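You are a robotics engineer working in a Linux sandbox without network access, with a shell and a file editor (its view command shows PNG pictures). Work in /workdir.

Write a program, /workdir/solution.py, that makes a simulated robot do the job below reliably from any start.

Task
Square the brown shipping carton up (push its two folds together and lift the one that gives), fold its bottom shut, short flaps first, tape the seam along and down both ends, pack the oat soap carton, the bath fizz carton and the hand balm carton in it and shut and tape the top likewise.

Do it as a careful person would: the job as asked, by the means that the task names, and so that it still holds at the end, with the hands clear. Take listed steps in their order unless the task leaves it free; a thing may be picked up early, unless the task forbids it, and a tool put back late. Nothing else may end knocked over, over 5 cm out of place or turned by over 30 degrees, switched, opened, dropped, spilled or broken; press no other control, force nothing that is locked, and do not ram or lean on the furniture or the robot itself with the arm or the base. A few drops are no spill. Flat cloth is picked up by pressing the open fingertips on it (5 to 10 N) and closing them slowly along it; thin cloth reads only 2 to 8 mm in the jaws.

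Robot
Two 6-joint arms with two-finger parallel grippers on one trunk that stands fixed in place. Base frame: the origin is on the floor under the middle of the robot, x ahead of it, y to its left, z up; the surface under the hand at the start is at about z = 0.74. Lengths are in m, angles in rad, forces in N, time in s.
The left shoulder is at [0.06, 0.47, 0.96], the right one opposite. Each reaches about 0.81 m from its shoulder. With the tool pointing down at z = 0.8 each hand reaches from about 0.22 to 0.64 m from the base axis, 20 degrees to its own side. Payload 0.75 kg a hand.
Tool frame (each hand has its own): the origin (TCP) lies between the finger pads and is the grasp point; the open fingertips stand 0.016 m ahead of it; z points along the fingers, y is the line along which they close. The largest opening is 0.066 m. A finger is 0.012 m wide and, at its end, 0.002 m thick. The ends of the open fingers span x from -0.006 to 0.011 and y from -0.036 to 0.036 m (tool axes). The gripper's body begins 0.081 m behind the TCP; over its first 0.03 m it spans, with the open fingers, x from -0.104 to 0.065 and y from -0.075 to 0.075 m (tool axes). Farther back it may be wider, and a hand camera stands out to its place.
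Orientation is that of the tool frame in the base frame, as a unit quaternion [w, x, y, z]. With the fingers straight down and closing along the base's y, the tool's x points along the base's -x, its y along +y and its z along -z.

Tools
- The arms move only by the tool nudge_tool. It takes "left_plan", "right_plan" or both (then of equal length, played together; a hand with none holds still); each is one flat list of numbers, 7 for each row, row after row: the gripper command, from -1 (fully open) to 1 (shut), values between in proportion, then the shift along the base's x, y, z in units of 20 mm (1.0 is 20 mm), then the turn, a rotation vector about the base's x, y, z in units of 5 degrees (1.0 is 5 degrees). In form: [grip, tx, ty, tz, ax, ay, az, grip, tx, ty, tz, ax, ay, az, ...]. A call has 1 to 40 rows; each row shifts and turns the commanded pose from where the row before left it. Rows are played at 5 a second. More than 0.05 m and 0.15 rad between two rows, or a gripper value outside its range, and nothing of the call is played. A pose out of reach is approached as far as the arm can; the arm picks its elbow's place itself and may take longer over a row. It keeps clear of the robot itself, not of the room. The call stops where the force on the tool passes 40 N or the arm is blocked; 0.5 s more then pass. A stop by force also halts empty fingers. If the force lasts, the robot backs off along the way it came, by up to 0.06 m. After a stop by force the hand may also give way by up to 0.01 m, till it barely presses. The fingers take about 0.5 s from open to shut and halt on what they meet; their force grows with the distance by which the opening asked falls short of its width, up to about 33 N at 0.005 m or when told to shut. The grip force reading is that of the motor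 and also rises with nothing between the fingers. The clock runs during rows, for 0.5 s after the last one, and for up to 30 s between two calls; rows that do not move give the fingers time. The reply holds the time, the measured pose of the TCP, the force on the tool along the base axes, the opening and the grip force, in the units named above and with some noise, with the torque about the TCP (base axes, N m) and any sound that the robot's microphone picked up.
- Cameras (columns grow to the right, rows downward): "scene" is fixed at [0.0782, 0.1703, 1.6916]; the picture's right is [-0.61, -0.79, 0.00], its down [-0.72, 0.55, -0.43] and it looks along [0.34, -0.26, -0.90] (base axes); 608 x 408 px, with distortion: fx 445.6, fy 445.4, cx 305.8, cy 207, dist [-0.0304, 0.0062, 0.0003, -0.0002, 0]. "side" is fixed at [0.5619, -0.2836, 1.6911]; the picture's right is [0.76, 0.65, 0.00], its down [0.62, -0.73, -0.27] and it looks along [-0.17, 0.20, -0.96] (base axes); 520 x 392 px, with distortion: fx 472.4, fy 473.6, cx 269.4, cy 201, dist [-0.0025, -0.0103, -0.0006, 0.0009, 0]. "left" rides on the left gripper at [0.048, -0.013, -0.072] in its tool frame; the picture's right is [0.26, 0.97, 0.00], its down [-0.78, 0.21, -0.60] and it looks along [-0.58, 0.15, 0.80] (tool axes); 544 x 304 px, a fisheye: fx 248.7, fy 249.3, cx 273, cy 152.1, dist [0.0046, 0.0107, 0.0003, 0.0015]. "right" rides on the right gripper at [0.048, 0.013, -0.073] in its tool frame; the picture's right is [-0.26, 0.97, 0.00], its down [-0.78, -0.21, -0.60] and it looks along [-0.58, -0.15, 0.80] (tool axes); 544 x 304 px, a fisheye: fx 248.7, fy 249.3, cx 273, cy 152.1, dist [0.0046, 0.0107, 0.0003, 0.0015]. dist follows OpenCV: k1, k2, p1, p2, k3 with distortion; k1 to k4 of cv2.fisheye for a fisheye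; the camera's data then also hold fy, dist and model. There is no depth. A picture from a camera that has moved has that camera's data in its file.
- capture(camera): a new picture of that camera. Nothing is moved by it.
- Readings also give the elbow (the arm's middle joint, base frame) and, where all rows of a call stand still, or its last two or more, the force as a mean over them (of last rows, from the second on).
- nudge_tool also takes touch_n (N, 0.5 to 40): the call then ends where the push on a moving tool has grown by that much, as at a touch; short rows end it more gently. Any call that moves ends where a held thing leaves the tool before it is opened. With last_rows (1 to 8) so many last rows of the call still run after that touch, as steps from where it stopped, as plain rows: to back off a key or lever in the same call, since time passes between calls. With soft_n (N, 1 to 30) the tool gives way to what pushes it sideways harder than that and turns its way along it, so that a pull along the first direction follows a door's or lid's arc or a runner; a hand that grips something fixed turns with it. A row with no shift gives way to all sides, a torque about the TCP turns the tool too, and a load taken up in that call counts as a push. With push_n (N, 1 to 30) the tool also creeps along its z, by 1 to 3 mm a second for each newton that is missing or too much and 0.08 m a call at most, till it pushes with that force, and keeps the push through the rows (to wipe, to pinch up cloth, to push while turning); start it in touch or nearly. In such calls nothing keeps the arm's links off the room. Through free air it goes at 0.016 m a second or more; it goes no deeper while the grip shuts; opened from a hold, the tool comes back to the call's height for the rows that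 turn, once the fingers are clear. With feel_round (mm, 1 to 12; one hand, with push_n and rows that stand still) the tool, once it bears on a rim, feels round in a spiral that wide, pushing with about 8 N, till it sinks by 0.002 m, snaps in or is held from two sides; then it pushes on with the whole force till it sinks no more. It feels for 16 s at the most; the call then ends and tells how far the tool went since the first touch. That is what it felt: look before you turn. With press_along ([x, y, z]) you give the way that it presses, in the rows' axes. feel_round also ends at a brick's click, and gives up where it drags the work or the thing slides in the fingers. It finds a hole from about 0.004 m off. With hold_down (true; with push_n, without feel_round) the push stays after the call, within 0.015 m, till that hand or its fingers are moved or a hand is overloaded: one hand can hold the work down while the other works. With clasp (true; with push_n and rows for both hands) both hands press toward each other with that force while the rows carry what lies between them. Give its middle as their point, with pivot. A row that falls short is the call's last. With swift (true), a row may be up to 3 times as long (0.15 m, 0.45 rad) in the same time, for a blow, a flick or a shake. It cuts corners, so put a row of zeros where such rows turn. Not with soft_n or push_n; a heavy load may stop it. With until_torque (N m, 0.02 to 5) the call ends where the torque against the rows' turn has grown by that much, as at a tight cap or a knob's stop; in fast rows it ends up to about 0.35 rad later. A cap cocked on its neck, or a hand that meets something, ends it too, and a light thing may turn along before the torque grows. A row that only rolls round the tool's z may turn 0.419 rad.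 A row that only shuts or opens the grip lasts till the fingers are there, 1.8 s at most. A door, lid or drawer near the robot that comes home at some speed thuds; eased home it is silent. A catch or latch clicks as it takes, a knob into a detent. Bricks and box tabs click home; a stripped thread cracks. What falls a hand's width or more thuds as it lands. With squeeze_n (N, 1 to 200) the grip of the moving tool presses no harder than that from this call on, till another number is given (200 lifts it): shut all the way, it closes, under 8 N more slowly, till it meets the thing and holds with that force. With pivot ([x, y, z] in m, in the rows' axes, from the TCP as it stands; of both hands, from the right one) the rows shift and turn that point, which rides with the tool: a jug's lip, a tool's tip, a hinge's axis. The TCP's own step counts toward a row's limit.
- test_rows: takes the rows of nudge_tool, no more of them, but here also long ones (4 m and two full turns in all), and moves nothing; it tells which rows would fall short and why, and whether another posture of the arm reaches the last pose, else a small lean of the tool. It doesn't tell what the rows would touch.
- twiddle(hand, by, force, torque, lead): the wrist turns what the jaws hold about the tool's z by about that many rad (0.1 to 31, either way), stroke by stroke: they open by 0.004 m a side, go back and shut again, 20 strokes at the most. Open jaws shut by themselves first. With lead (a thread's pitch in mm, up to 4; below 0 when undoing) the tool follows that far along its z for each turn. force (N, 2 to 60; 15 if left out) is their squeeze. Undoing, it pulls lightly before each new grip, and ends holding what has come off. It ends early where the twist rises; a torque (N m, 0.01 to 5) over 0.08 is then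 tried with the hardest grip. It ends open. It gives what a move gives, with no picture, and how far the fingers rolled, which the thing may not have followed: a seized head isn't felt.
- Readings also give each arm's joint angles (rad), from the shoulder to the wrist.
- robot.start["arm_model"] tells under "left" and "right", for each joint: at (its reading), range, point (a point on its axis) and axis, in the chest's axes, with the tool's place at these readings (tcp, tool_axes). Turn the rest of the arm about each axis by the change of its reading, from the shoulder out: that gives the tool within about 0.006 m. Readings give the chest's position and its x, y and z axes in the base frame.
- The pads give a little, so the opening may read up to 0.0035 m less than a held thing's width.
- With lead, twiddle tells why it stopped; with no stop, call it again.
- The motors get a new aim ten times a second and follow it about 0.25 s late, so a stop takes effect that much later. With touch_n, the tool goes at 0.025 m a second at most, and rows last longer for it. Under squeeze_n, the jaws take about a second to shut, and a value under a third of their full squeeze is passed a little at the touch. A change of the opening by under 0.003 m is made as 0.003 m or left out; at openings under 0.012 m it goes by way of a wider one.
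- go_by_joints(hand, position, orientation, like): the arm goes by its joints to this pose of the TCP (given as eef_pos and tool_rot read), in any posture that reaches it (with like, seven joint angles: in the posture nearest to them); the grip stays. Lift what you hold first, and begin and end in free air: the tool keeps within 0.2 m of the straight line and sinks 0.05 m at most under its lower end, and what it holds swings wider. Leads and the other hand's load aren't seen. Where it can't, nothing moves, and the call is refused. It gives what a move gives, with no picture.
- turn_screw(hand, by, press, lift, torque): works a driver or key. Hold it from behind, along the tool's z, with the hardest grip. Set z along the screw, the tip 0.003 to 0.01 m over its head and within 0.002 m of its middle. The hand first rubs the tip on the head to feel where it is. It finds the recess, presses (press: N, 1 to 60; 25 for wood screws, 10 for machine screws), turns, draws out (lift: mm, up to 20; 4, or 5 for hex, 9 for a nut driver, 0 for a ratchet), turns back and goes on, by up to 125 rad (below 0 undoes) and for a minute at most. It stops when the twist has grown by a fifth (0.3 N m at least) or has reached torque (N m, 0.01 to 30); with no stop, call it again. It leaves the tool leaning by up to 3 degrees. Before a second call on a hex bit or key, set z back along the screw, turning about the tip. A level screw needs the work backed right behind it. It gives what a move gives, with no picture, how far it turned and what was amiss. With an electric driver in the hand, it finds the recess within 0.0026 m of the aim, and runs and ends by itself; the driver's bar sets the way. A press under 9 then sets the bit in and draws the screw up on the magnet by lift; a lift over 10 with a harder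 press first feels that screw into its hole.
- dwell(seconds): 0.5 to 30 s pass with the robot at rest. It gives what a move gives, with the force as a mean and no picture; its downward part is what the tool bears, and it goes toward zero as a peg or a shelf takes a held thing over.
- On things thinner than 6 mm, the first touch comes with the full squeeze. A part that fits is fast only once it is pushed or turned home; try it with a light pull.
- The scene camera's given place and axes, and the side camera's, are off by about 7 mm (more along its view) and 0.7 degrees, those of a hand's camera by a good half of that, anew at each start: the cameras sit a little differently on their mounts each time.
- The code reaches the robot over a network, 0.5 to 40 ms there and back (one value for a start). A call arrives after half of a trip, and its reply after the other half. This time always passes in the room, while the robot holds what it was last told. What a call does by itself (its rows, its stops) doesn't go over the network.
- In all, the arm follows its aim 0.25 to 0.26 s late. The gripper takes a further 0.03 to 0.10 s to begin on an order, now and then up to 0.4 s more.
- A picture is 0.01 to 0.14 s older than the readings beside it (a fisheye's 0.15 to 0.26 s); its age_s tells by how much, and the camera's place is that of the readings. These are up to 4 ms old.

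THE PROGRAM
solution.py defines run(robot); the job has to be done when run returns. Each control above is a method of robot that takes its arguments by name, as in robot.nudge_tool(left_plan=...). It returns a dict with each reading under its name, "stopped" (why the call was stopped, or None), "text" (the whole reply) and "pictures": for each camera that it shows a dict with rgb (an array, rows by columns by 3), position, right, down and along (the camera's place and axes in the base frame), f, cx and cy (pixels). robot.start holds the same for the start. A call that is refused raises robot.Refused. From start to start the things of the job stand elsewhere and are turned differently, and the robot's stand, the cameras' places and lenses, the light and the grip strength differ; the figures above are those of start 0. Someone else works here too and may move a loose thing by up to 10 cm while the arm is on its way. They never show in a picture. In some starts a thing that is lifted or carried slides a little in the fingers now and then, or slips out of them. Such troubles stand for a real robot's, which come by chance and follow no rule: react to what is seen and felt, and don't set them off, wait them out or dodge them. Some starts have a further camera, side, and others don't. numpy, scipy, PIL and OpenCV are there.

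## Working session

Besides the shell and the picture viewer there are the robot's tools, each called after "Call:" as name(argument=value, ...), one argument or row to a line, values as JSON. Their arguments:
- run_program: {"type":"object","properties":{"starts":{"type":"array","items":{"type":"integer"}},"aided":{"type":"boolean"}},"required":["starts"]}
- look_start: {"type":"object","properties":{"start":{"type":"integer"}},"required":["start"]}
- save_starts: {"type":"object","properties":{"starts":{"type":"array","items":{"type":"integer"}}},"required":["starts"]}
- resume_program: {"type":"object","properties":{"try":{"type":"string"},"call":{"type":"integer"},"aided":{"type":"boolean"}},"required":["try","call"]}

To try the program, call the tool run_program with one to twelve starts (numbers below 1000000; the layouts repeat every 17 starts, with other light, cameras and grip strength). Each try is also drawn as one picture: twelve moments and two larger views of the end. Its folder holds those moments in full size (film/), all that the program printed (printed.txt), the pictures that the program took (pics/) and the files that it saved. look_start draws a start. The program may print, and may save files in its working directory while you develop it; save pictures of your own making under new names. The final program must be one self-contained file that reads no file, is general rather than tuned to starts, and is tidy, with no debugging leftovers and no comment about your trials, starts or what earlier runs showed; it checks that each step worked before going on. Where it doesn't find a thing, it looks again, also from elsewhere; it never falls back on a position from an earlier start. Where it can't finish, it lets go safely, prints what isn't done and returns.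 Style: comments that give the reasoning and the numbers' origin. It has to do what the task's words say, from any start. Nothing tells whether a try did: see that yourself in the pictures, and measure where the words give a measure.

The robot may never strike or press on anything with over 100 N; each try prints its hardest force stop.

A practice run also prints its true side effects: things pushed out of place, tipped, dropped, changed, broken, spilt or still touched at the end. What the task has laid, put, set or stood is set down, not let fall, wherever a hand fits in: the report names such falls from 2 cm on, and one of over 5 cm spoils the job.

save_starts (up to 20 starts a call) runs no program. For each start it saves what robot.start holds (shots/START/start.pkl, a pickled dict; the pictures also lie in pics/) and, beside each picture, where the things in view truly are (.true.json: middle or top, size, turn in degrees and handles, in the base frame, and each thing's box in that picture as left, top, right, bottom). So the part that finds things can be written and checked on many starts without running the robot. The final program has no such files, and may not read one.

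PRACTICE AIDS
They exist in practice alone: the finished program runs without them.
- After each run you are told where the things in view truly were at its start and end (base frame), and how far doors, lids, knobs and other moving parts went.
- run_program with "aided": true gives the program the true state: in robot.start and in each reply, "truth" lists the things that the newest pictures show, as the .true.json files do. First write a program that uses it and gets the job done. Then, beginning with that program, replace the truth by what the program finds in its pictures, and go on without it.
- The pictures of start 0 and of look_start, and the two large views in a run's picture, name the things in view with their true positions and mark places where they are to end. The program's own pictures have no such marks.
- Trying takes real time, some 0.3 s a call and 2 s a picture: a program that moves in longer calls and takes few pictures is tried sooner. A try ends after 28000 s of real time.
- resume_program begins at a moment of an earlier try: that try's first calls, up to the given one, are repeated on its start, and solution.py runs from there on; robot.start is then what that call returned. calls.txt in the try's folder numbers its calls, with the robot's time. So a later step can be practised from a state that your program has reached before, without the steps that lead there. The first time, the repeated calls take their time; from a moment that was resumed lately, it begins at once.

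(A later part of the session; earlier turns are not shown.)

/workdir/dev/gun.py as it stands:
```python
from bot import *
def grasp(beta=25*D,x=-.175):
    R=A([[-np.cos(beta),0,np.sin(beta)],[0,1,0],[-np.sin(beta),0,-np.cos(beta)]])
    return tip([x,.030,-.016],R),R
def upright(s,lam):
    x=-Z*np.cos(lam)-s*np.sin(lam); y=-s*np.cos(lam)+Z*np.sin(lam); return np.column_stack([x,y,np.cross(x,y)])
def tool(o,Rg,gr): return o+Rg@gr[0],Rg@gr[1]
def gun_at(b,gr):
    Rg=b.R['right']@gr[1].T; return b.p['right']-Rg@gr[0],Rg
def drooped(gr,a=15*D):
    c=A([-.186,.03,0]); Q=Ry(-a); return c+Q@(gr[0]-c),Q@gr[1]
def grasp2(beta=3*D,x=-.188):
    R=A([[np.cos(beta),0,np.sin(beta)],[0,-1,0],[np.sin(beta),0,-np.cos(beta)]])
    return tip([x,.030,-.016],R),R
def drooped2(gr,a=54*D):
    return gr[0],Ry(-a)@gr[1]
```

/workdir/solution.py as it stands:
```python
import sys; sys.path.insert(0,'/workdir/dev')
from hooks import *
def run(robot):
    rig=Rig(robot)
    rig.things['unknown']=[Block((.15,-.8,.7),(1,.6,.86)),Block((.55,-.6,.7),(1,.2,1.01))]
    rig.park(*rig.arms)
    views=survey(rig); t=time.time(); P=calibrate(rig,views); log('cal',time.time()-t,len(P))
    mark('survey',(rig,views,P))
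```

View /workdir/start0/pics/000_scene.png

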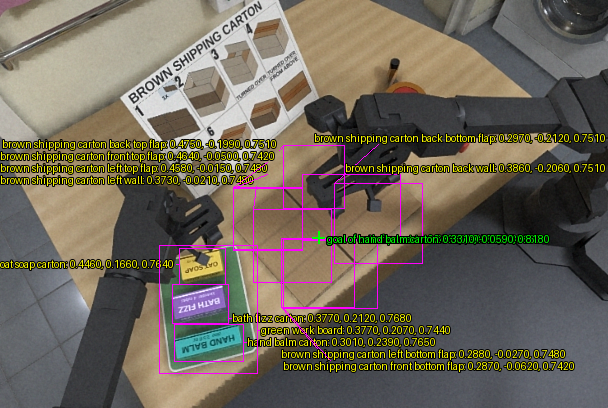

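```bash
cd /workdir; for r in 012 023 024 025; do echo "=== $r"; grep -v '^import\|^from' runs/${r}_start8/solution.py | cut -c1-260; done
```

```text
=== 012
def run(robot):
    b=Bot(robot,None,'/workdir/runs/011_start8/mark_sq.pk')
    o,yaw=b.mem['o'],b.mem['yaw']; eu=Rz(yaw)@X; ev=Rz(yaw)@Y
    P=lambda u,v,z:o+u*eu+v*ev+z*Z
    U=lambda h:(Rz(-yaw)@(b.p[h]+.016*b.R[h][:,2]-o)*1e3).round(1)
    RL=tilt(yaw,35*D,-90*D); RR=tilt(yaw+np.pi,45*D,90*D)
    L=lambda u,z:(tip(P(u,0,z),RL),RL,1); Rr=lambda u,z,R=RR:(tip(P(u,0,z),R),R,1)
    def arc(th,pre=0,r=.15):
        t=th*D
        return Rr(.10+r*np.cos(t)+.003-pre,.0035+r*np.sin(t)-.003)
    b.go('right',*arc(84,.003),step=.004,hold=1)
    b.path('left',[L(-.14,.03),L(-.25,.25)]); b.snap('scene','a')
    def sweep(a,c):
        b.path('right',[arc(t) for t in np.linspace(a,c,int(abs(c-a)/3)+1)[1:]],hold=1); b.log(U('right')); b.snap('scene',f'a{c}')
    sweep(84,105); sweep(105,125)
    b.mark('o125')
    sweep(125,145); sweep(145,160)
    b.mark('o160')
    sweep(160,125)
    b.path('right',[arc(t,-.01,.16) for t in np.linspace(125,50,26)[1:]],hold=1); b.snap('scene','r'); b.dwell(10); b.snap('scene','r2')
=== 023
MARK='/workdir/runs/021_start8/mark_yawed.pk'
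def frame(b,o,yaw):
    if b.truth.get('C') and not hasattr(b.robot,'dry'):
        t=b.truth['C']; yaw=t['yaw']*D; o=A([*t['centre'][:2],o[2]])+Rz(yaw)@A([0,.077,0])
    b.mem.update(o=o,yaw=yaw); b.log('frame',o,yaw/D); Rc=Rz(yaw)
    return yaw,Rc,lambda u,v,z:o+Rc@A([u,v,z])
def run(robot):
    b=Bot(robot,None,MARK)
    yaw,Rc,P=frame(b,A([.351,-.147,.917]),-30*D)
    b.mem['obs']={'long':[(P(0,v,.038),Rc,[.22,.0035,.076]) for v in (-.077,.077)]}
    R={'left':tilt(yaw,22*D,-90*D),'right':tilt(yaw+np.pi,22*D,90*D)}; sg={'left':-1,'right':1}
    def at(h,phi,r=.05,t=.003,w=.066):
        f=phi*D; y=R[h][:,1]*np.sign(R[h][:,1]@Rc[:,0])*sg[h]
        return (tip(P(sg[h]*(.112-r*np.sin(f)+t*np.cos(f)),0,-.004+r*np.cos(f)+t*np.sin(f)),R[h])+y*w/2,R[h],G(w))
    both=lambda *a,**k:(at('left',*a,**k),at('right',*a,**k))
    b.go2(*both(90,t=.11),tag='over'); b.go2(*both(90,t=.04),hold=2,tag='near'); b.trim('left','right')
    def sweep(a,c,**k):
        b.play({h:[at(h,f,**k) for f in np.linspace(a,c,int(abs(c-a)/5)+1)]+[at(h,c,**k)]*2 for h in SIDES},f'to{c}'); b.snap('side',f'a{c}')
    sweep(70,130); b.mark('s130')
    for f,w in ((140,.05),(148,.035),(155,.024),(160,.018)):
        b.go2(*both(f,w=w),step=.004,hold=3,tag=f'pinch{f}',squeeze_n=12); b.log(b.r['left_grasp_force'],b.r['right_grasp_force']); b.snap('side',f'p{f}')
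    b.go2(*both(130),step=.006,hold=2,tag='open'); b.go2(*both(90,t=.02),step=.008,tag='up'); b.go2(*both(90,t=.11),hold=1,tag='up'); b.snap('side','up'); b.mark('short')
    yaw,Rc,P=frame(b,b.mem['o'],yaw); b.mem['obs']={}
    R={'left':tilt(yaw-45*D,35*D),'right':tilt(yaw+90*D,28*D,np.pi)}; sg={'left':1,'right':-1}; U={'left':0,'right':.015}
    def at(h,phi,r=.052,t=.006,u=0):
        f=phi*D; return (tip(P(U[h]+u,sg[h]*(.077-r*np.sin(f)+t*np.cos(f)),r*np.cos(f)+t*np.sin(f)),R[h]),R[h],1 if h=='left' else -1)
    b.go2(*both(0,r=.11,t=.045),tag='out'); b.go2(*both(0,t=.035),hold=1,tag='beside'); b.go2(*both(0,t=.014),hold=2,tag='near'); b.trim('left','right')
    sweep(0,30)
    if max(np.linalg.norm(b.F[h]) for h in SIDES)>12: return
    sweep(30,90); b.mark('folded')
=== 024
MARK='/workdir/runs/023_start8/mark_short.pk'
def frame(b,z):
    t=b.truth['C']; yaw=t['yaw']*D; o=A([*t['centre'][:2],z])+Rz(yaw)@A([0,.077,0])
    b.mem.update(o=o,yaw=yaw); b.log('frame',o,yaw/D); Rc=Rz(yaw)
    return yaw,Rc,lambda u,v,z:o+Rc@A([u,v,z])
def run(robot):
    b=Bot(robot,None,MARK)
    yaw,Rc,P=frame(b,.917); b.mem['obs']={}
    R={'left':tilt(yaw-70*D,35*D),'right':tilt(yaw+90*D,28*D,np.pi)}; sg={'left':1,'right':-1}; U={'left':0,'right':.0}
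    def at(h,phi,r=.055,t=.006,u=0):
        f=phi*D; return (tip(P(U[h]+u,sg[h]*(.077-r*np.sin(f)+t*np.cos(f)),r*np.cos(f)+t*np.sin(f)),R[h]),R[h],1 if h=='left' else -1)
    both=lambda *a,**k:(at('left',*a,**k),at('right',*a,**k))
    b.go2(*both(0,r=.11,t=.045),tag='out'); b.go2(*both(0,t=.035),hold=1,tag='beside'); b.go2(*both(0,t=.012),hold=2,tag='near'); b.trim('left','right')
    for f in (0,5,10,15,20,25,30,40,50,60,70,80,90):
        b.go2(*both(f),hold=2,step=.005,tag=f'f{f}')
        for h in SIDES: b.bias[h][:3]+=.8*(b.cmd[h][0]-b.p[h])
        b.snap('side',f'a{f}')
        if max(np.linalg.norm(b.F[h]) for h in SIDES)>19: return
    b.mark('folded')
=== 025
MARK='/workdir/runs/024_start8/mark_folded.pk'
def frame(b,z):
    t=b.truth['C']; yaw=t['yaw']*D; o=A([*t['centre'][:2],z])+Rz(yaw)@A([0,.077,0])
    b.mem.update(o=o,yaw=yaw); b.log('frame',o,yaw/D); Rc=Rz(yaw)
    return yaw,Rc,lambda u,v,z:o+Rc@A([u,v,z])
def run(robot):
    b=Bot(robot,None,MARK)
    yaw,Rc,P=frame(b,.917); b.mem['obs']={}
    RR=b.cmd['right'][1]; RL=tilt(yaw-35*D,35*D)
    b.bias['right'][:3]=0; b.bias['left'][:2]=0
    b.go('right',tip(P(.04,-.03,-.008),RR),step=.004,hold=2,tag='press'); b.snap('side','t')
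    b.go('left',tip(P(-.03,.02,.004),RL),RL,step=.004,turn=3*D,hold=1,tag='turn'); b.snap('side','u')
    b.go('left',tip(P(-.04,0,.006),RL),g=G(.04),step=.004,tag='spread'); b.go('left',g=-1,hold=2); b.snap('side','u')
    b.go('left',tip(P(-.04,0,-.003),RL),step=.004,hold=2,tag='hold'); b.snap('side','v')
    b.go('right',tip(P(.06,-.1,.1),RR),step=.012,hold=2,tag='leave'); b.snap('side','w'); b.mark('held')
    gr=grasp(); Rg=Rz(25.5*D); o=A([.464,-.5,.768])+Rz(25*D)@A([.1487,-.0523,0])
    p,R=tool(o,Rg,gr)
    b.go('right',P(.06,-.22,.12),tag='aside'); b.go('right',p-.12*R[:,2]+.05*Z,R,G(.05),tag='togun'); b.go('right',p-.05*R[:,2],hold=2); b.trim('right')
    b.go('right',p,step=.012,hold=2); b.trim('right'); b.go('right',g=1,hold=4,squeeze_n=200,tag='grip')
    b.go('right',p+.08*Z,step=.008,hold=3); gr=b.mem['gr']=drooped(gr)
    b.go('right',p+A([0,0,.15]),step=.015,hold=1); s=-Rc[:,0]
    b.mem['obs']={'C':[(P(0,0,-.088),Rc,[.228,.158,.18])]}
    b.go('right',*tool(P(.17,0,-.03),upright(s,0),gr),step=.015,turn=4*D,hold=3,tag='upright'); b.trim('right'); b.snap('side','e'); b.snap('scene','e')
    b.log(b.truth['red tape gun']); b.mark('up')
```

```bash
cd /workdir; for r in 033 034 035 037 041; do echo "=== $r"; grep -v '^import\|^from' runs/${r}_start8/solution.py | cut -c1-260; done
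```

```text
=== 033
MARK='/workdir/runs/032_start8/mark_top.pk'
def frame(b,z):
    t=b.truth['C']; yaw=t['yaw']*D; o=A([*t['centre'][:2],z])+Rz(yaw)@A([0,.077,0])
    b.mem.update(o=o,yaw=yaw); b.log('frame',o,yaw/D); Rc=Rz(yaw)
    return yaw,Rc,lambda u,v,z:o+Rc@A([u,v,z])
def run(robot):
    b=Bot(robot,None,MARK); b.verbose=False
    yaw,Rc,P=frame(b,.917); b.mem['obs']={}; s=-Rc[:,0]; U=Rc[:,0]
    a=51.5*D; Rg=A([[np.cos(a),0,np.sin(a)],[0,-1,0],[np.sin(a),0,-np.cos(a)]]); og=A([.042,-.014,.038])-Rg@A([-.1415,.0505,0])
    gr=b.mem['gr']=(-Rg.T@og,Rg.T)
    def see(n,cams=('scene',)):
        for c in cams: b.snap(c,n)
        t=b.truth['red tape gun']; oo,RR=gun_at(b,gr); c=b.truth['C']
        b.log('   nose',(oo-P(0,0,0))@Rc*1e3//1,'err',(A(t['centre'])-(oo+RR@A([-.1415,.0505,0])))@Rc*1e3//1,(A(t['handles'][0])-(oo+RR@A([-.235,.033,0])))@Rc*1e3//1,'F',(b.F['right']@Rc).round(),'C',(A(c['centre'])-P(0,-.077,-.051))@Rc*1e3//1,c['yaw'])
    cur=[A([.088,.021,0,-2,-7])]
    def go(*way,tag='',step=.005,**k):
        rows=[]
        for w in way:
            w=A(w,float); d=w-cur[0]; n=int(max(1,np.ceil(max(np.hypot(*d[:2])/step,abs(d[2])/2.5,np.hypot(*d[3:])/1.5))))
            for j in range(1,n+1):
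                u,z,lam,fu,fz=cur[0]+d*j/n; p,R=tool(P(u,0,z),upright(s,lam*D),gr)
                rows.append((p,R,1,wrench(p,(P(u,0,z),fu*U+fz*Z))))
            cur[0]=w
        return b.play({'right':rows+rows[-1:]},tag,**k)
    go((.05,.016,0,-2,-8),tag='top'); see('a')
    RL=tilt(yaw-70*D,48*D)
    b.go('left',b.p['left']+.04*Z,step=.008,tag='lift'); b.go('left',tip(P(-.01,.12,.06),RL),RL,g=-1,tag='away'); see('b',('side','scene'))
    go((-.02,.016,0,-2,-8),tag='top'); see('c')
    go((-.09,.016,0,-2,-8),tag='top'); see('c',('side','scene'))
    go((-.10,.016,50,-2,-8),tag='lean'); see('d',('side','scene'))
    b.go('left',tip(P(0,.045,.02),RL),hold=1,tag='over'); b.trim('left'); b.go('left',tip(P(0,.045,-.006),RL),step=.004,hold=2,tag='press'); see('e',('left','scene')); b.mark('edge')
    go((-.116,.016,50,-2,-7),(-.128,.008,50,-2,-2),tag='corner'); see('f')
    go((-.126,0,50,2,-2),(-.126,-.004,50,7,-2),tag='corner'); see('g')
    go((-.126,-.045,50,7,-2),tag='down'); see('h'); b.mark('down')
    for lam in (42,34,26): go((-.126,-.045,lam,7,-2),tag=f'cut{lam}'); see('i%d'%lam)
=== 034
MARK='/workdir/runs/033_start8/mark_edge.pk'
def frame(b,z):
    t=b.truth['C']; yaw=t['yaw']*D; o=A([*t['centre'][:2],z])+Rz(yaw)@A([0,.077,0])
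    b.mem.update(o=o,yaw=yaw); b.log('frame',o,yaw/D); Rc=Rz(yaw)
    return yaw,Rc,lambda u,v,z:o+Rc@A([u,v,z])
def run(robot):
    b=Bot(robot,None,MARK); b.verbose=False
    yaw,Rc,P=frame(b,.917); b.mem['obs']={}; s=-Rc[:,0]; U=Rc[:,0]
    a=51.5*D; Rg=A([[np.cos(a),0,np.sin(a)],[0,-1,0],[np.sin(a),0,-np.cos(a)]]); og=A([.042,-.014,.038])-Rg@A([-.1415,.0505,0])
    gr=b.mem['gr']=(-Rg.T@og,Rg.T)
    def see(n,cams=('scene',)):
        for c in cams: b.snap(c,n)
        t=b.truth['red tape gun']; oo,RR=gun_at(b,gr); c=b.truth['C']
        b.log('   nose',(oo-P(0,0,0))@Rc*1e3//1,'err',(A(t['centre'])-(oo+RR@A([-.1415,.0505,0])))@Rc*1e3//1,(A(t['handles'][0])-(oo+RR@A([-.235,.033,0])))@Rc*1e3//1,'F',(b.F['right']@Rc).round(),'C',(A(c['centre'])-P(0,-.077,-.051))@Rc*1e3//1,c['yaw'])
    cur=[A([-.10,.016,50,-2,-8])]
    def go(*way,tag='',step=.005,**k):
        rows=[]
        for w in way:
            w=A(w,float); d=w-cur[0]; n=int(max(1,np.ceil(max(np.hypot(*d[:2])/step,abs(d[2])/2.5,np.hypot(*d[3:])/1.5))))
            for j in range(1,n+1):
                u,z,lam,fu,fz=cur[0]+d*j/n; p,R=tool(P(u,0,z),upright(s,lam*D),gr)
                rows.append((p,R,1,wrench(p,(P(u,0,z),fu*U+fz*Z))))
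            cur[0]=w
        return b.play({'right':rows+rows[-1:]},tag,**k)
    go((-.116,.014,50,0,-4),(-.128,.008,50,0,0),(-.128,-.015,50,0,0),tag='corner'); see('f')
    b.trim('right',n=1); see('f2')
    go((-.126,-.015,50,6,-1),tag='wall'); see('g')
    go((-.126,-.05,50,6,-2),tag='down'); see('h',('left','side','scene')); b.mark('down')
    for lam in (42,34,26): go((-.126,-.05,lam,6,-2),tag=f'cut{lam}'); see('i%d'%lam)
=== 035
MARK='/workdir/runs/034_start8/mark_down.pk'
def frame(b,z):
    t=b.truth['C']; yaw=t['yaw']*D; o=A([*t['centre'][:2],z])+Rz(yaw)@A([0,.077,0])
    b.mem.update(o=o,yaw=yaw); b.log('frame',o,yaw/D); Rc=Rz(yaw)
    return yaw,Rc,lambda u,v,z:o+Rc@A([u,v,z])
def run(robot):
    b=Bot(robot,None,MARK); b.verbose=False
    yaw,Rc,P=frame(b,.917); b.mem['obs']={}; s=-Rc[:,0]; U=Rc[:,0]; gr=b.mem['gr']
    def see(n,cams=('scene',)):
        for c in cams: b.snap(c,n)
        t=b.truth['red tape gun']; p,R=b.p['right'],b.R['right']
        c,h=(A(t['centre'])-p)@R,(A(t['handles'][0])-p)@R
        b.log('   gun in tool',c*1e3//1,h*1e3//1,'ang',np.arctan2((c-h)[2],(c-h)[0])//D,t['tilt'],t['yaw'],t['centre'])
    cur=[A([-.134,-.05,50,6,-2])]
    def go(*way,tag='',step=.005,**k):
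        rows=[]
        for w in way:
            w=A(w,float); d=w-cur[0]; n=int(max(1,np.ceil(max(np.hypot(*d[:2])/step,abs(d[2])/2.5,np.hypot(*d[3:])/1.5))))
            for j in range(1,n+1):
                u,z,lam,fu,fz=cur[0]+d*j/n; p,R=tool(P(u,0,z),upright(s,lam*D),gr)
                rows.append((p,R,1,wrench(p,(P(u,0,z),fu*U+fz*Z))))
            cur[0]=w
        return b.play({'right':rows+rows[-1:]},tag,**k)
    for lam in (47,44,41): go((-.134,-.05,lam,6,-2),tag=f'cut{lam}')
    go((-.134,-.05,41,0,0),(-.16,-.05,41,0,0),(-.16,.07,30,0,0),tag='off',step=.01); see('a')
    b.go('left',b.p['left']+.05*Z,step=.01); b.go('left',A([.33,.12,1.05]),tilt(-60*D,30*D)); see('b')
    b.go('right',*tool(P(.0,-.12,.08),upright(s,0),gr),step=.02,turn=5*D,tag='out')
    Rg=Rz(25.5*D); o=A([.464,-.5,.768])+Rz(25*D)@A([.1415,-.0505,0])
    p,R=tool(o,Rg,grasp2(x=-.181))
    arc=lambda a:p+Rg@A([.188*(1-np.cos(a*D)),0,.188*np.sin(a*D)])
    b.swing('right',arc(52)+.05*Z,R,step=.02,turn=5*D,hold=2,tag='back'); see('c'); b.trim('right')
    for a in (50,35,20,8,0): b.go('right',arc(a),step=.008,hold=1,tag=f'lay{a}'); see(f'd{a}')
    b.load['right']=None; b.go('right',g=G(.05),hold=3,tag='open'); b.go('right',p+.13*Z,step=.015); see('e'); b.mem.pop('gr'); b.mark('taped')
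    b.swing('right',*look_pose('right',P(.27,-.06,.1),P(.1,0,-.02),xhint=-Z),g=-1,hold=2,tag='lookR'); b.snap('right','f')
    b.swing('left',*look_pose('left',P(-.24,.06,.11),P(-.1,0,-.02),xhint=-Z),hold=2,tag='lookL'); b.snap('left','f'); b.snap('side','f')
=== 037
MARK='/workdir/runs/035_start8/mark_taped.pk'
def run(robot):
    b=Bot(robot,None,MARK); b.verbose=False
    sg={'left':-1,'right':1}; b.bias={h:np.zeros(6) for h in SIDES}
    cur=[None]
    def see(n):
        Rc=Rz(cur[0][6]*D); o=A([*cur[0][4:6],.74])
        b.snap('scene',n); c=b.truth['C']; b.log('   C',(A(c['centre'])-o)@Rc*1e3//1,c['yaw'],c['tilt'],'F',*[(b.F[h]@Rc).round() for h in SIDES],'tips',*[(b.p[h]+.016*b.R[h][:,2]-o)@Rc*1e3//1 for h in SIDES])
    def row(h,v,z,d,f,x,y,yaw):
        Rc=Rz(yaw*D); R=tilt(yaw*D-18*D,45*D) if h=='left' else tilt(yaw*D+np.pi-22*D,45*D)
        t=A([x,y,.74])+Rc@A([sg[h]*(.118+d),v,z]); p=tip(t,R); return (p,R,1,wrench(p,(t,-sg[h]*f*Rc[:,0])))
    def go(*way,tag='',step=.008):
        W=[]
        for w in way:
            w=np.r_[w,cur[0][len(w):]]; d=w-cur[0]; n=int(max(1,np.ceil(max(np.linalg.norm(d[[0,1,2,4,5]])/step,abs(d[3])/2,abs(d[6])/3))))
            W+=[cur[0]+d*j/n for j in range(1,n+1)]; cur[0]=w
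        b.play({h:[row(h,*w) for w in W+W[-1:]] for h in SIDES},tag)
    cur[0]=A([0,.26,.05,0,.3597,-.148,-31])
    for h in SIDES: b.swing(h,*row(h,*cur[0])[:2],g=1,tag='over')
    go((0,.155,.035,0),step=.02,tag='down'); b.trim(*SIDES); go((0,.155,0,0),(0,.155,0,16),tag='clasp'); see('a')
    go((0,.18),tag='lift'); see('a1'); go((0,.18,0,16,.37,-.16,-62),tag='carry'); see('a2'); go((0,.155),tag='set'); go((0,.155,0,0),(0,.155,.035),tag='let'); see('a3'); b.mark('B')
    v0,z0=-.05,.10
    go((v0,z0,.035,0),step=.02,tag='down'); b.trim(*SIDES); go((v0,z0,0,0),(v0,z0,0,16),tag='clasp'); see('a4')
    def axis(phi,ve,a,h): return ve-a*np.cos(phi*D)+h*np.sin(phi*D),a*np.sin(phi*D)+h*np.cos(phi*D)
    for phi,ve in ((15,.04),(30,0),(45,-.04),(60,-.08),(75,-.088),(90,-.088)):
        go((*axis(phi,ve,.129,.10),0,16),tag=f'roll{phi}'); see(f'r{phi}')
    v,z=cur[0][:2]; go((v,z,0,0),(v,z,.035,0),tag='let'); see('b'); b.mark('lying')
    v0,z0=-.088+.092,.05
    go((v0,z0,.035,0),tag='down'); b.trim(*SIDES); go((v0,z0,0,0),(v0,z0,0,16),tag='clasp'); see('c')
    for phi,ve in ((20,.05),(40,0),(60,-.05),(75,-.079),(90,-.079)):
        go((*axis(phi,ve,.085,z0),0,16),tag=f'roll{phi}'); see(f's{phi}')
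    v,z=cur[0][:2]; go((v,z,0,0),(v,z,.035,0),tag='let'); see('d'); b.mark('upright')
=== 041
MARK='/workdir/runs/037_start8/mark_B.pk'
def run(robot):
    b=Bot(robot,None,MARK); b.verbose=False
    sg={'left':-1,'right':1}; b.bias={h:np.zeros(6) for h in SIDES}
    def where():
        c=b.truth['C']; Rc=Rz(c['yaw']*D); return A([*c['centre'][:2],.74])+.077*Rc[:,1],Rz((c['yaw']+2.4)*D)
    def see(n):
        b.snap('scene','x'); c=b.truth['C']
        b.log('   ',n,'C',(A(c['centre'])-o)@Rc*1e3//1,c['yaw'],c['tilt'],[(k[2],t['centre'][2]) for k,t in sorted(b.truth.items()) if k in b.fresh and k in('C left wall','C right wall')],'tips',*[(b.p[h]+.016*b.R[h][:,2]-o)@Rc*1e3//1 for h in SIDES],'ang %.1f
    for k,(tr,spin,f) in enumerate([(76,0,12),(74,0,12),(72,0,20),(78,0,6),(72,45,12),(60,45,12),(45,45,12),(74,90,12),(70,90,12),(62,90,12),(57,90,12),(50,90,12),(42,90,12),(32,90,12),(45,120,12)]):
        o,Rc=where(); yaw=np.arctan2(Rc[1,0],Rc[0,0])
        def row(h,z,d,f):
            R=tilt(yaw,80*D) if h=='left' else tilt(yaw+np.pi,tr*D,spin*D)
            t=o+Rc@A([sg[h]*(.116+d),0,z]); p=tip(t,R); return (p,R,1,wrench(p,(t,-sg[h]*f*Rc[:,0])))
        def go(*w,tag=''): b.play({h:[row(h,*(A(a)+(A(c)-A(a))*j/n)) for a,c,n in w for j in range(1,n+1)] for h in SIDES},tag)
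        if k==0:
            for h in SIDES: b.go(h,b.cmd[h][0]+.07*Z)
            b.joints('left',*row('left',.20,.03,0)[:2],flip=True); b.swing('right',*row('right',.20,.03,0)[:2],g=1,tag='over')
        b.go2(row('left',.118,.02,0)[:3],row('right',.118,.02,0)[:3],hold=2,tag='at'); b.trim(*SIDES,n=1)
        go(((.118,.02,0),(.118,0,0),4),((.118,0,0),(.118,0,f),5),((.118,0,f),(.15,0,f),6),((.15,0,f),(.15,0,f),2)); see(f'{tr} {spin} {f}')
        go(((.15,0,f),(.115,0,f),6),((.115,0,f),(.118,0,0),3),((.118,0,0),(.118,.02,0),4)); b.snap('scene','x')
```

```bash
cd /workdir; for r in 010 011 021 031 032; do echo "=== $r"; grep -v '^import\|^from' runs/${r}_start8/solution.py | cut -c1-230 | grep -v "def frame\|t=b.truth\['C'\]; yaw\|b.mem.update\|return yaw\|def see\|for c in cams\|t=b.truth\['red\|b.log('   nose\|def go\|rows\|for w in way\|w=A(w\|for j in\|u,z,lam\|cur\[0\]=w"; done; grep -n "def upright\|def grasp2\|def tool\|def drooped" -A4 dev/gun.py | cut -c1-220
```

```text
=== 010
def run(robot):
    b=Bot(robot,None,'/workdir/runs/008_start8/mark_fold.pk')
    o,yaw=b.mem['o'],b.mem['yaw']; eu=Rz(yaw)@X; ev=Rz(yaw)@Y
    P=lambda u,v,z:o+u*eu+v*ev+z*Z
    U=lambda h:(Rz(-yaw)@(b.p[h]+.016*b.R[h][:,2]-o)*1e3).round(1)
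    RL=tilt(yaw,35*D,-90*D); RR=tilt(yaw+np.pi,22*D,90*D)
    L=lambda u,z:(tip(P(u,0,z),RL),RL,1); Rr=lambda u,z:(tip(P(u,0,z),RR),RR,1)
    b.go('left',*L(-.112,-.0005),step=.003,hold=2); b.log(U('left'))
    for z in (.009,.011,.013):
        b.go('right',*Rr(.268,z),step=.005,hold=2); b.trim('right',tol=.0006); b.log(U('right'))
        b.go('right',*Rr(.245,z),step=.004,hold=2); b.log(U('left'),U('right'))
        b.go('right',*Rr(.20,z+.001),step=.004,hold=2); b.log(U('left'),U('right')); b.snap('right',f'a{z}')
        b.go('right',*Rr(.20,z+.03),step=.004,hold=2); b.log(U('left'),U('right')); b.snap('right',f'b{z}')
        if b.truth['C right wall']['now']>4: break
        b.go('right',*Rr(.20,z),step=.004)
        b.go('right',*Rr(.27,z+.005),step=.01)
=== 011
def run(robot):
    b=Bot(robot,None,'/workdir/runs/008_start8/mark_fold.pk')
    o,yaw=b.mem['o'],b.mem['yaw']; eu=Rz(yaw)@X; ev=Rz(yaw)@Y
    P=lambda u,v,z:o+u*eu+v*ev+z*Z
    U=lambda h:(Rz(-yaw)@(b.p[h]+.016*b.R[h][:,2]-o)*1e3).round(1)
    RL=tilt(yaw,35*D,-90*D); RR=tilt(yaw+np.pi,22*D,90*D)
    L=lambda u,z:(tip(P(u,0,z),RL),RL,1); Rr=lambda u,z,R=RR:(tip(P(u,0,z),R),R,1)
    b.go('left',*L(-.112,-.0005),step=.003,hold=2); b.log(U('left'))
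    z=.009
    b.go('right',*Rr(.268,z),step=.005,hold=2); b.trim('right',tol=.0006); b.log(U('right'))
    b.go('right',*Rr(.245,z),step=.004,hold=2)
    b.go('right',*Rr(.20,z+.001),step=.004,hold=2)
    b.go('right',*Rr(.20,z+.03),step=.004,hold=2); b.log(U('left'),U('right'))
    def arc(th,pre,r=.15):
        t=th*D; R=tilt(yaw+np.pi,(22+min(th,90)*.3)*D,90*D)
        return Rr(.10+r*np.cos(t)+.004-pre,.0035+r*np.sin(t)+.005,R)
    for th,pre in ((20,.03),(30,.015),(45,.005),(60,0)):
        b.go('right',*arc(th,pre),step=.006,hold=1); b.log(U('left'),U('right')); b.snap('scene',f'a{th}')
    for th in (75,90):
        b.go('right',*arc(th,0,.14),step=.006,hold=1); b.log(U('left'),U('right')); b.snap('scene',f'a{th}')
    b.snap('left','sq'); b.snap('right','sq')
    b.mark('sq')
    b.go('right',*arc(60,-.01,.14),step=.006,hold=1); b.snap('scene','r1')
    b.go('right',*arc(30,-.03,.16),step=.006,hold=1); b.snap('scene','r2'); b.dwell(10); b.snap('scene','r3')
=== 021
MARK='/workdir/runs/020_start8/mark_short.pk'
def run(robot):
    b=Bot(robot,None,MARK); b.n=91
    def pinch(c,yaw,up=0,g=1):
        Rc=Rz(yaw); P=lambda *a:A([*c,.917])+Rc@A(a)
        RL=tilt(yaw,30*D); RR=tilt(yaw+np.pi,20*D,0)
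        return (tip(P(-.07,.077,.05+up),RL),RL,g),(tip(P(.06,-.077,.05+up),RR),RR,g)
    c0,y0=(.3178,-.1415),-67.5*D; c1,y1=(.35,-.15),-30*D
    b.go2(*pinch(c0,y0,.06,G(.04)),hold=1,tag='over'); b.trim('left','right'); b.go2(*pinch(c0,y0,0,G(.04)),hold=2,tag='down'); b.trim('left','right')
    b.go2(*pinch(c0,y0),hold=3,tag='pinch'); b.snap('side','p')
    b.go2(*pinch(c0,y0,.02),step=.005,tag='lift')
    path=[pinch(A(c0)+(A(c1)-c0)*f,y0+(y1-y0)*f,.02) for f in np.linspace(0,1,16)]
    b.play({'left':[p[0] for p in path],'right':[p[1] for p in path]},'yaw')
    b.go2(*pinch(c1,y1,.0),step=.005,hold=2,tag='set'); b.trim('left','right'); b.snap('side','q')
    b.go2(*pinch(c1,y1,0,G(.04)),hold=2,tag='open'); b.go2(*pinch(c1,y1,.07,G(.04)),hold=1,tag='up'); b.snap('side','r'); b.mark('yawed')
    yaw=y1; o=A([*c1,.917])
    if b.truth.get('C') and not hasattr(robot,'dry'):
        f,k=A(b.truth['C front bottom flap']['centre']),A(b.truth['C back bottom flap']['centre']); o[:2]=(f+k)[:2]/2; yaw=b.truth['C']['yaw']*D
    R={'left':tilt(yaw-45*D,35*D),'right':tilt(yaw+90*D,25*D,-90*D)}; sg={'left':1,'right':-1}; U={'left':-.03,'right':.075}
    def at(h,phi,r=.055,t=.006,g=1):
        f=phi*D; return (tip(P(U[h],sg[h]*(.077-r*np.sin(f)+t*np.cos(f)),r*np.cos(f)+t*np.sin(f)),R[h]),R[h],g)
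    both=lambda *a,**k:(at('left',*a,**k),at('right',*a,**k))
    b.go2(*both(0,r=.11,t=.035),tag='out'); b.go2(*both(0,t=.035),hold=1,tag='beside'); b.go2(*both(0,t=.012),hold=2,tag='near'); b.trim('left','right')
    b.play({h:[at(h,f) for f in np.linspace(0,90,19)]+[at(h,90)]*2 for h in SIDES},'fold'); b.snap('side','s')
    b.go('right',at('right',90,t=-.006)[0],step=.004,hold=2,tag='press'); b.snap('side','t'); b.mark('folded')
    b.go('left',tip(P(-.045,0,.008),R['left']),g=G(.03),step=.004,tag='spread'); b.go('left',g=-1,hold=2); b.snap('side','u')
    b.go('left',tip(P(-.045,0,-.008),R['left']),step=.004,hold=2,tag='hold'); b.snap('side','v')
    b.go('right',at('right',90,r=-.03,t=.1)[0],step=.012,hold=2,tag='leave'); b.snap('side','w'); b.snap('right','w'); b.mark('held')
=== 031
def run(robot):
    b=Bot(robot,np.load('/workdir/dev/calT8.npy')); b.verbose=False
    rng=np.random.default_rng(1); out=[]
    def rec():
        b.dwell(1.0); b.dwell(1.0)
        for h in SIDES: out.append((h,ik(h,*b.raw[h])[0],b.q[h],b.F[h],A(b.r[h+'_ft_torque']),b.r['text']))
        pickle.dump(out,open('id.pk','wb'))
    # free air
    for k in range(16):
        T={}
        for h in SIDES:
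            while True:
                p=A([rng.uniform(.25,.55),-SG[h]*rng.uniform(.14,.55),rng.uniform(.93,1.12)]); R=tilt(rng.uniform(-np.pi,np.pi),rng.uniform(0,50*D)); R=R@Rz(rng.uniform(-np.pi,np.pi))
                m,j,q=margin(h,p,R)
                if m>.04 and j>.3 and abs(q[4])>.4 and abs(q[5])<2 and abs(q[3])<1.5: break
            T[h]=(p,R)
        for h in SIDES: b.swing(h,*T[h],g=1,step=.035,turn=7.5*D)
        rec()
    # pressing on the table
    for az,t in ((0,0),(90,35),(-90,35),(0,35)):
        T={'left':(A([.33,.45,.74]),tilt(az*D,t*D,-az*D)),'right':(A([.30,-.36,.74]),tilt(az*D,t*D,-az*D))}
        for h in SIDES: b.swing(h,tip(T[h][0]+.12*Z,T[h][1]),T[h][1],step=.035,turn=7.5*D)
        for d,roll in (([0,0,.01],0),([0,0,-.008],0),([0,0,-.014],0),([0,.015,-.014],0),([0,-.015,-.014],0),([.005,0,-.014],4),([0,0,.1],0)):
            b.go2(*[(tip(T[h][0]+A(d),T[h][1]),T[h][1]@Rz(roll*D)) for h in SIDES],step=.015); rec()
=== 032
MARK='/workdir/runs/029_start8/mark_up.pk'
def run(robot):
    b=Bot(robot,None,MARK); b.verbose=False
    yaw,Rc,P=frame(b,.917); b.mem['obs']={}; s=-Rc[:,0]; U=Rc[:,0]
    a=51.5*D; Rg=A([[np.cos(a),0,np.sin(a)],[0,-1,0],[np.sin(a),0,-np.cos(a)]]); og=A([.042,-.014,.038])-Rg@A([-.1487,.0523,0])
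    gr=b.mem['gr']=(-Rg.T@og,Rg.T)
    b.load['right']=(og+Rg@A([-.115,.045,0]),4.5); b.bias['right'][:]*=.5
    cur=[A([.17,-.03,0,0,0])]
    go((.15,-.045,0,0,0),tag='near'); see('a'); b.trim('right'); see('a'); b.mark('near')
    go((.126,-.045,0,0,0),(.126,-.045,0,-7,0),tag='press'); see('b')
    go((.126,-.02,0,-7,2),tag='up'); see('c')
    go((.126,-.004,0,-7,2),tag='up'); see('c')
    for t in A([20,50,90])*D: go((.114+.012*np.cos(t),.002+.012*np.sin(t),0,-6*np.cos(t)-2*np.sin(t),-7*np.sin(t)+2*np.cos(t)),tag='corner',step=.003); see('d')
    go((.09,.014,0,-2,-7),tag='top'); see('e',('left','scene')); b.mark('top')
    go((.05,.014,0,-2,-7),tag='top',push_n=5,press_along=[0,0,-1]); see('f',('left','side','scene'))
    b.dwell(1); b.log(b.state('right'))
5:def upright(s,lam):
6-    x=-Z*np.cos(lam)-s*np.sin(lam); y=-s*np.cos(lam)+Z*np.sin(lam); return np.column_stack([x,y,np.cross(x,y)])
7:def tool(o,Rg,gr): return o+Rg@gr[0],Rg@gr[1]
8-def gun_at(b,gr):
9-    Rg=b.R['right']@gr[1].T; return b.p['right']-Rg@gr[0],Rg
10:def drooped(gr,a=15*D):
11-    c=A([-.186,.03,0]); Q=Ry(-a); return c+Q@(gr[0]-c),Q@gr[1]
12:def grasp2(beta=3*D,x=-.188):
13-    R=A([[np.cos(beta),0,np.sin(beta)],[0,-1,0],[np.sin(beta),0,-np.cos(beta)]])
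14-    return tip([x,.030,-.016],R),R
15:def drooped2(gr,a=54*D):
16-    return gr[0],Ry(-a)@gr[1]
```

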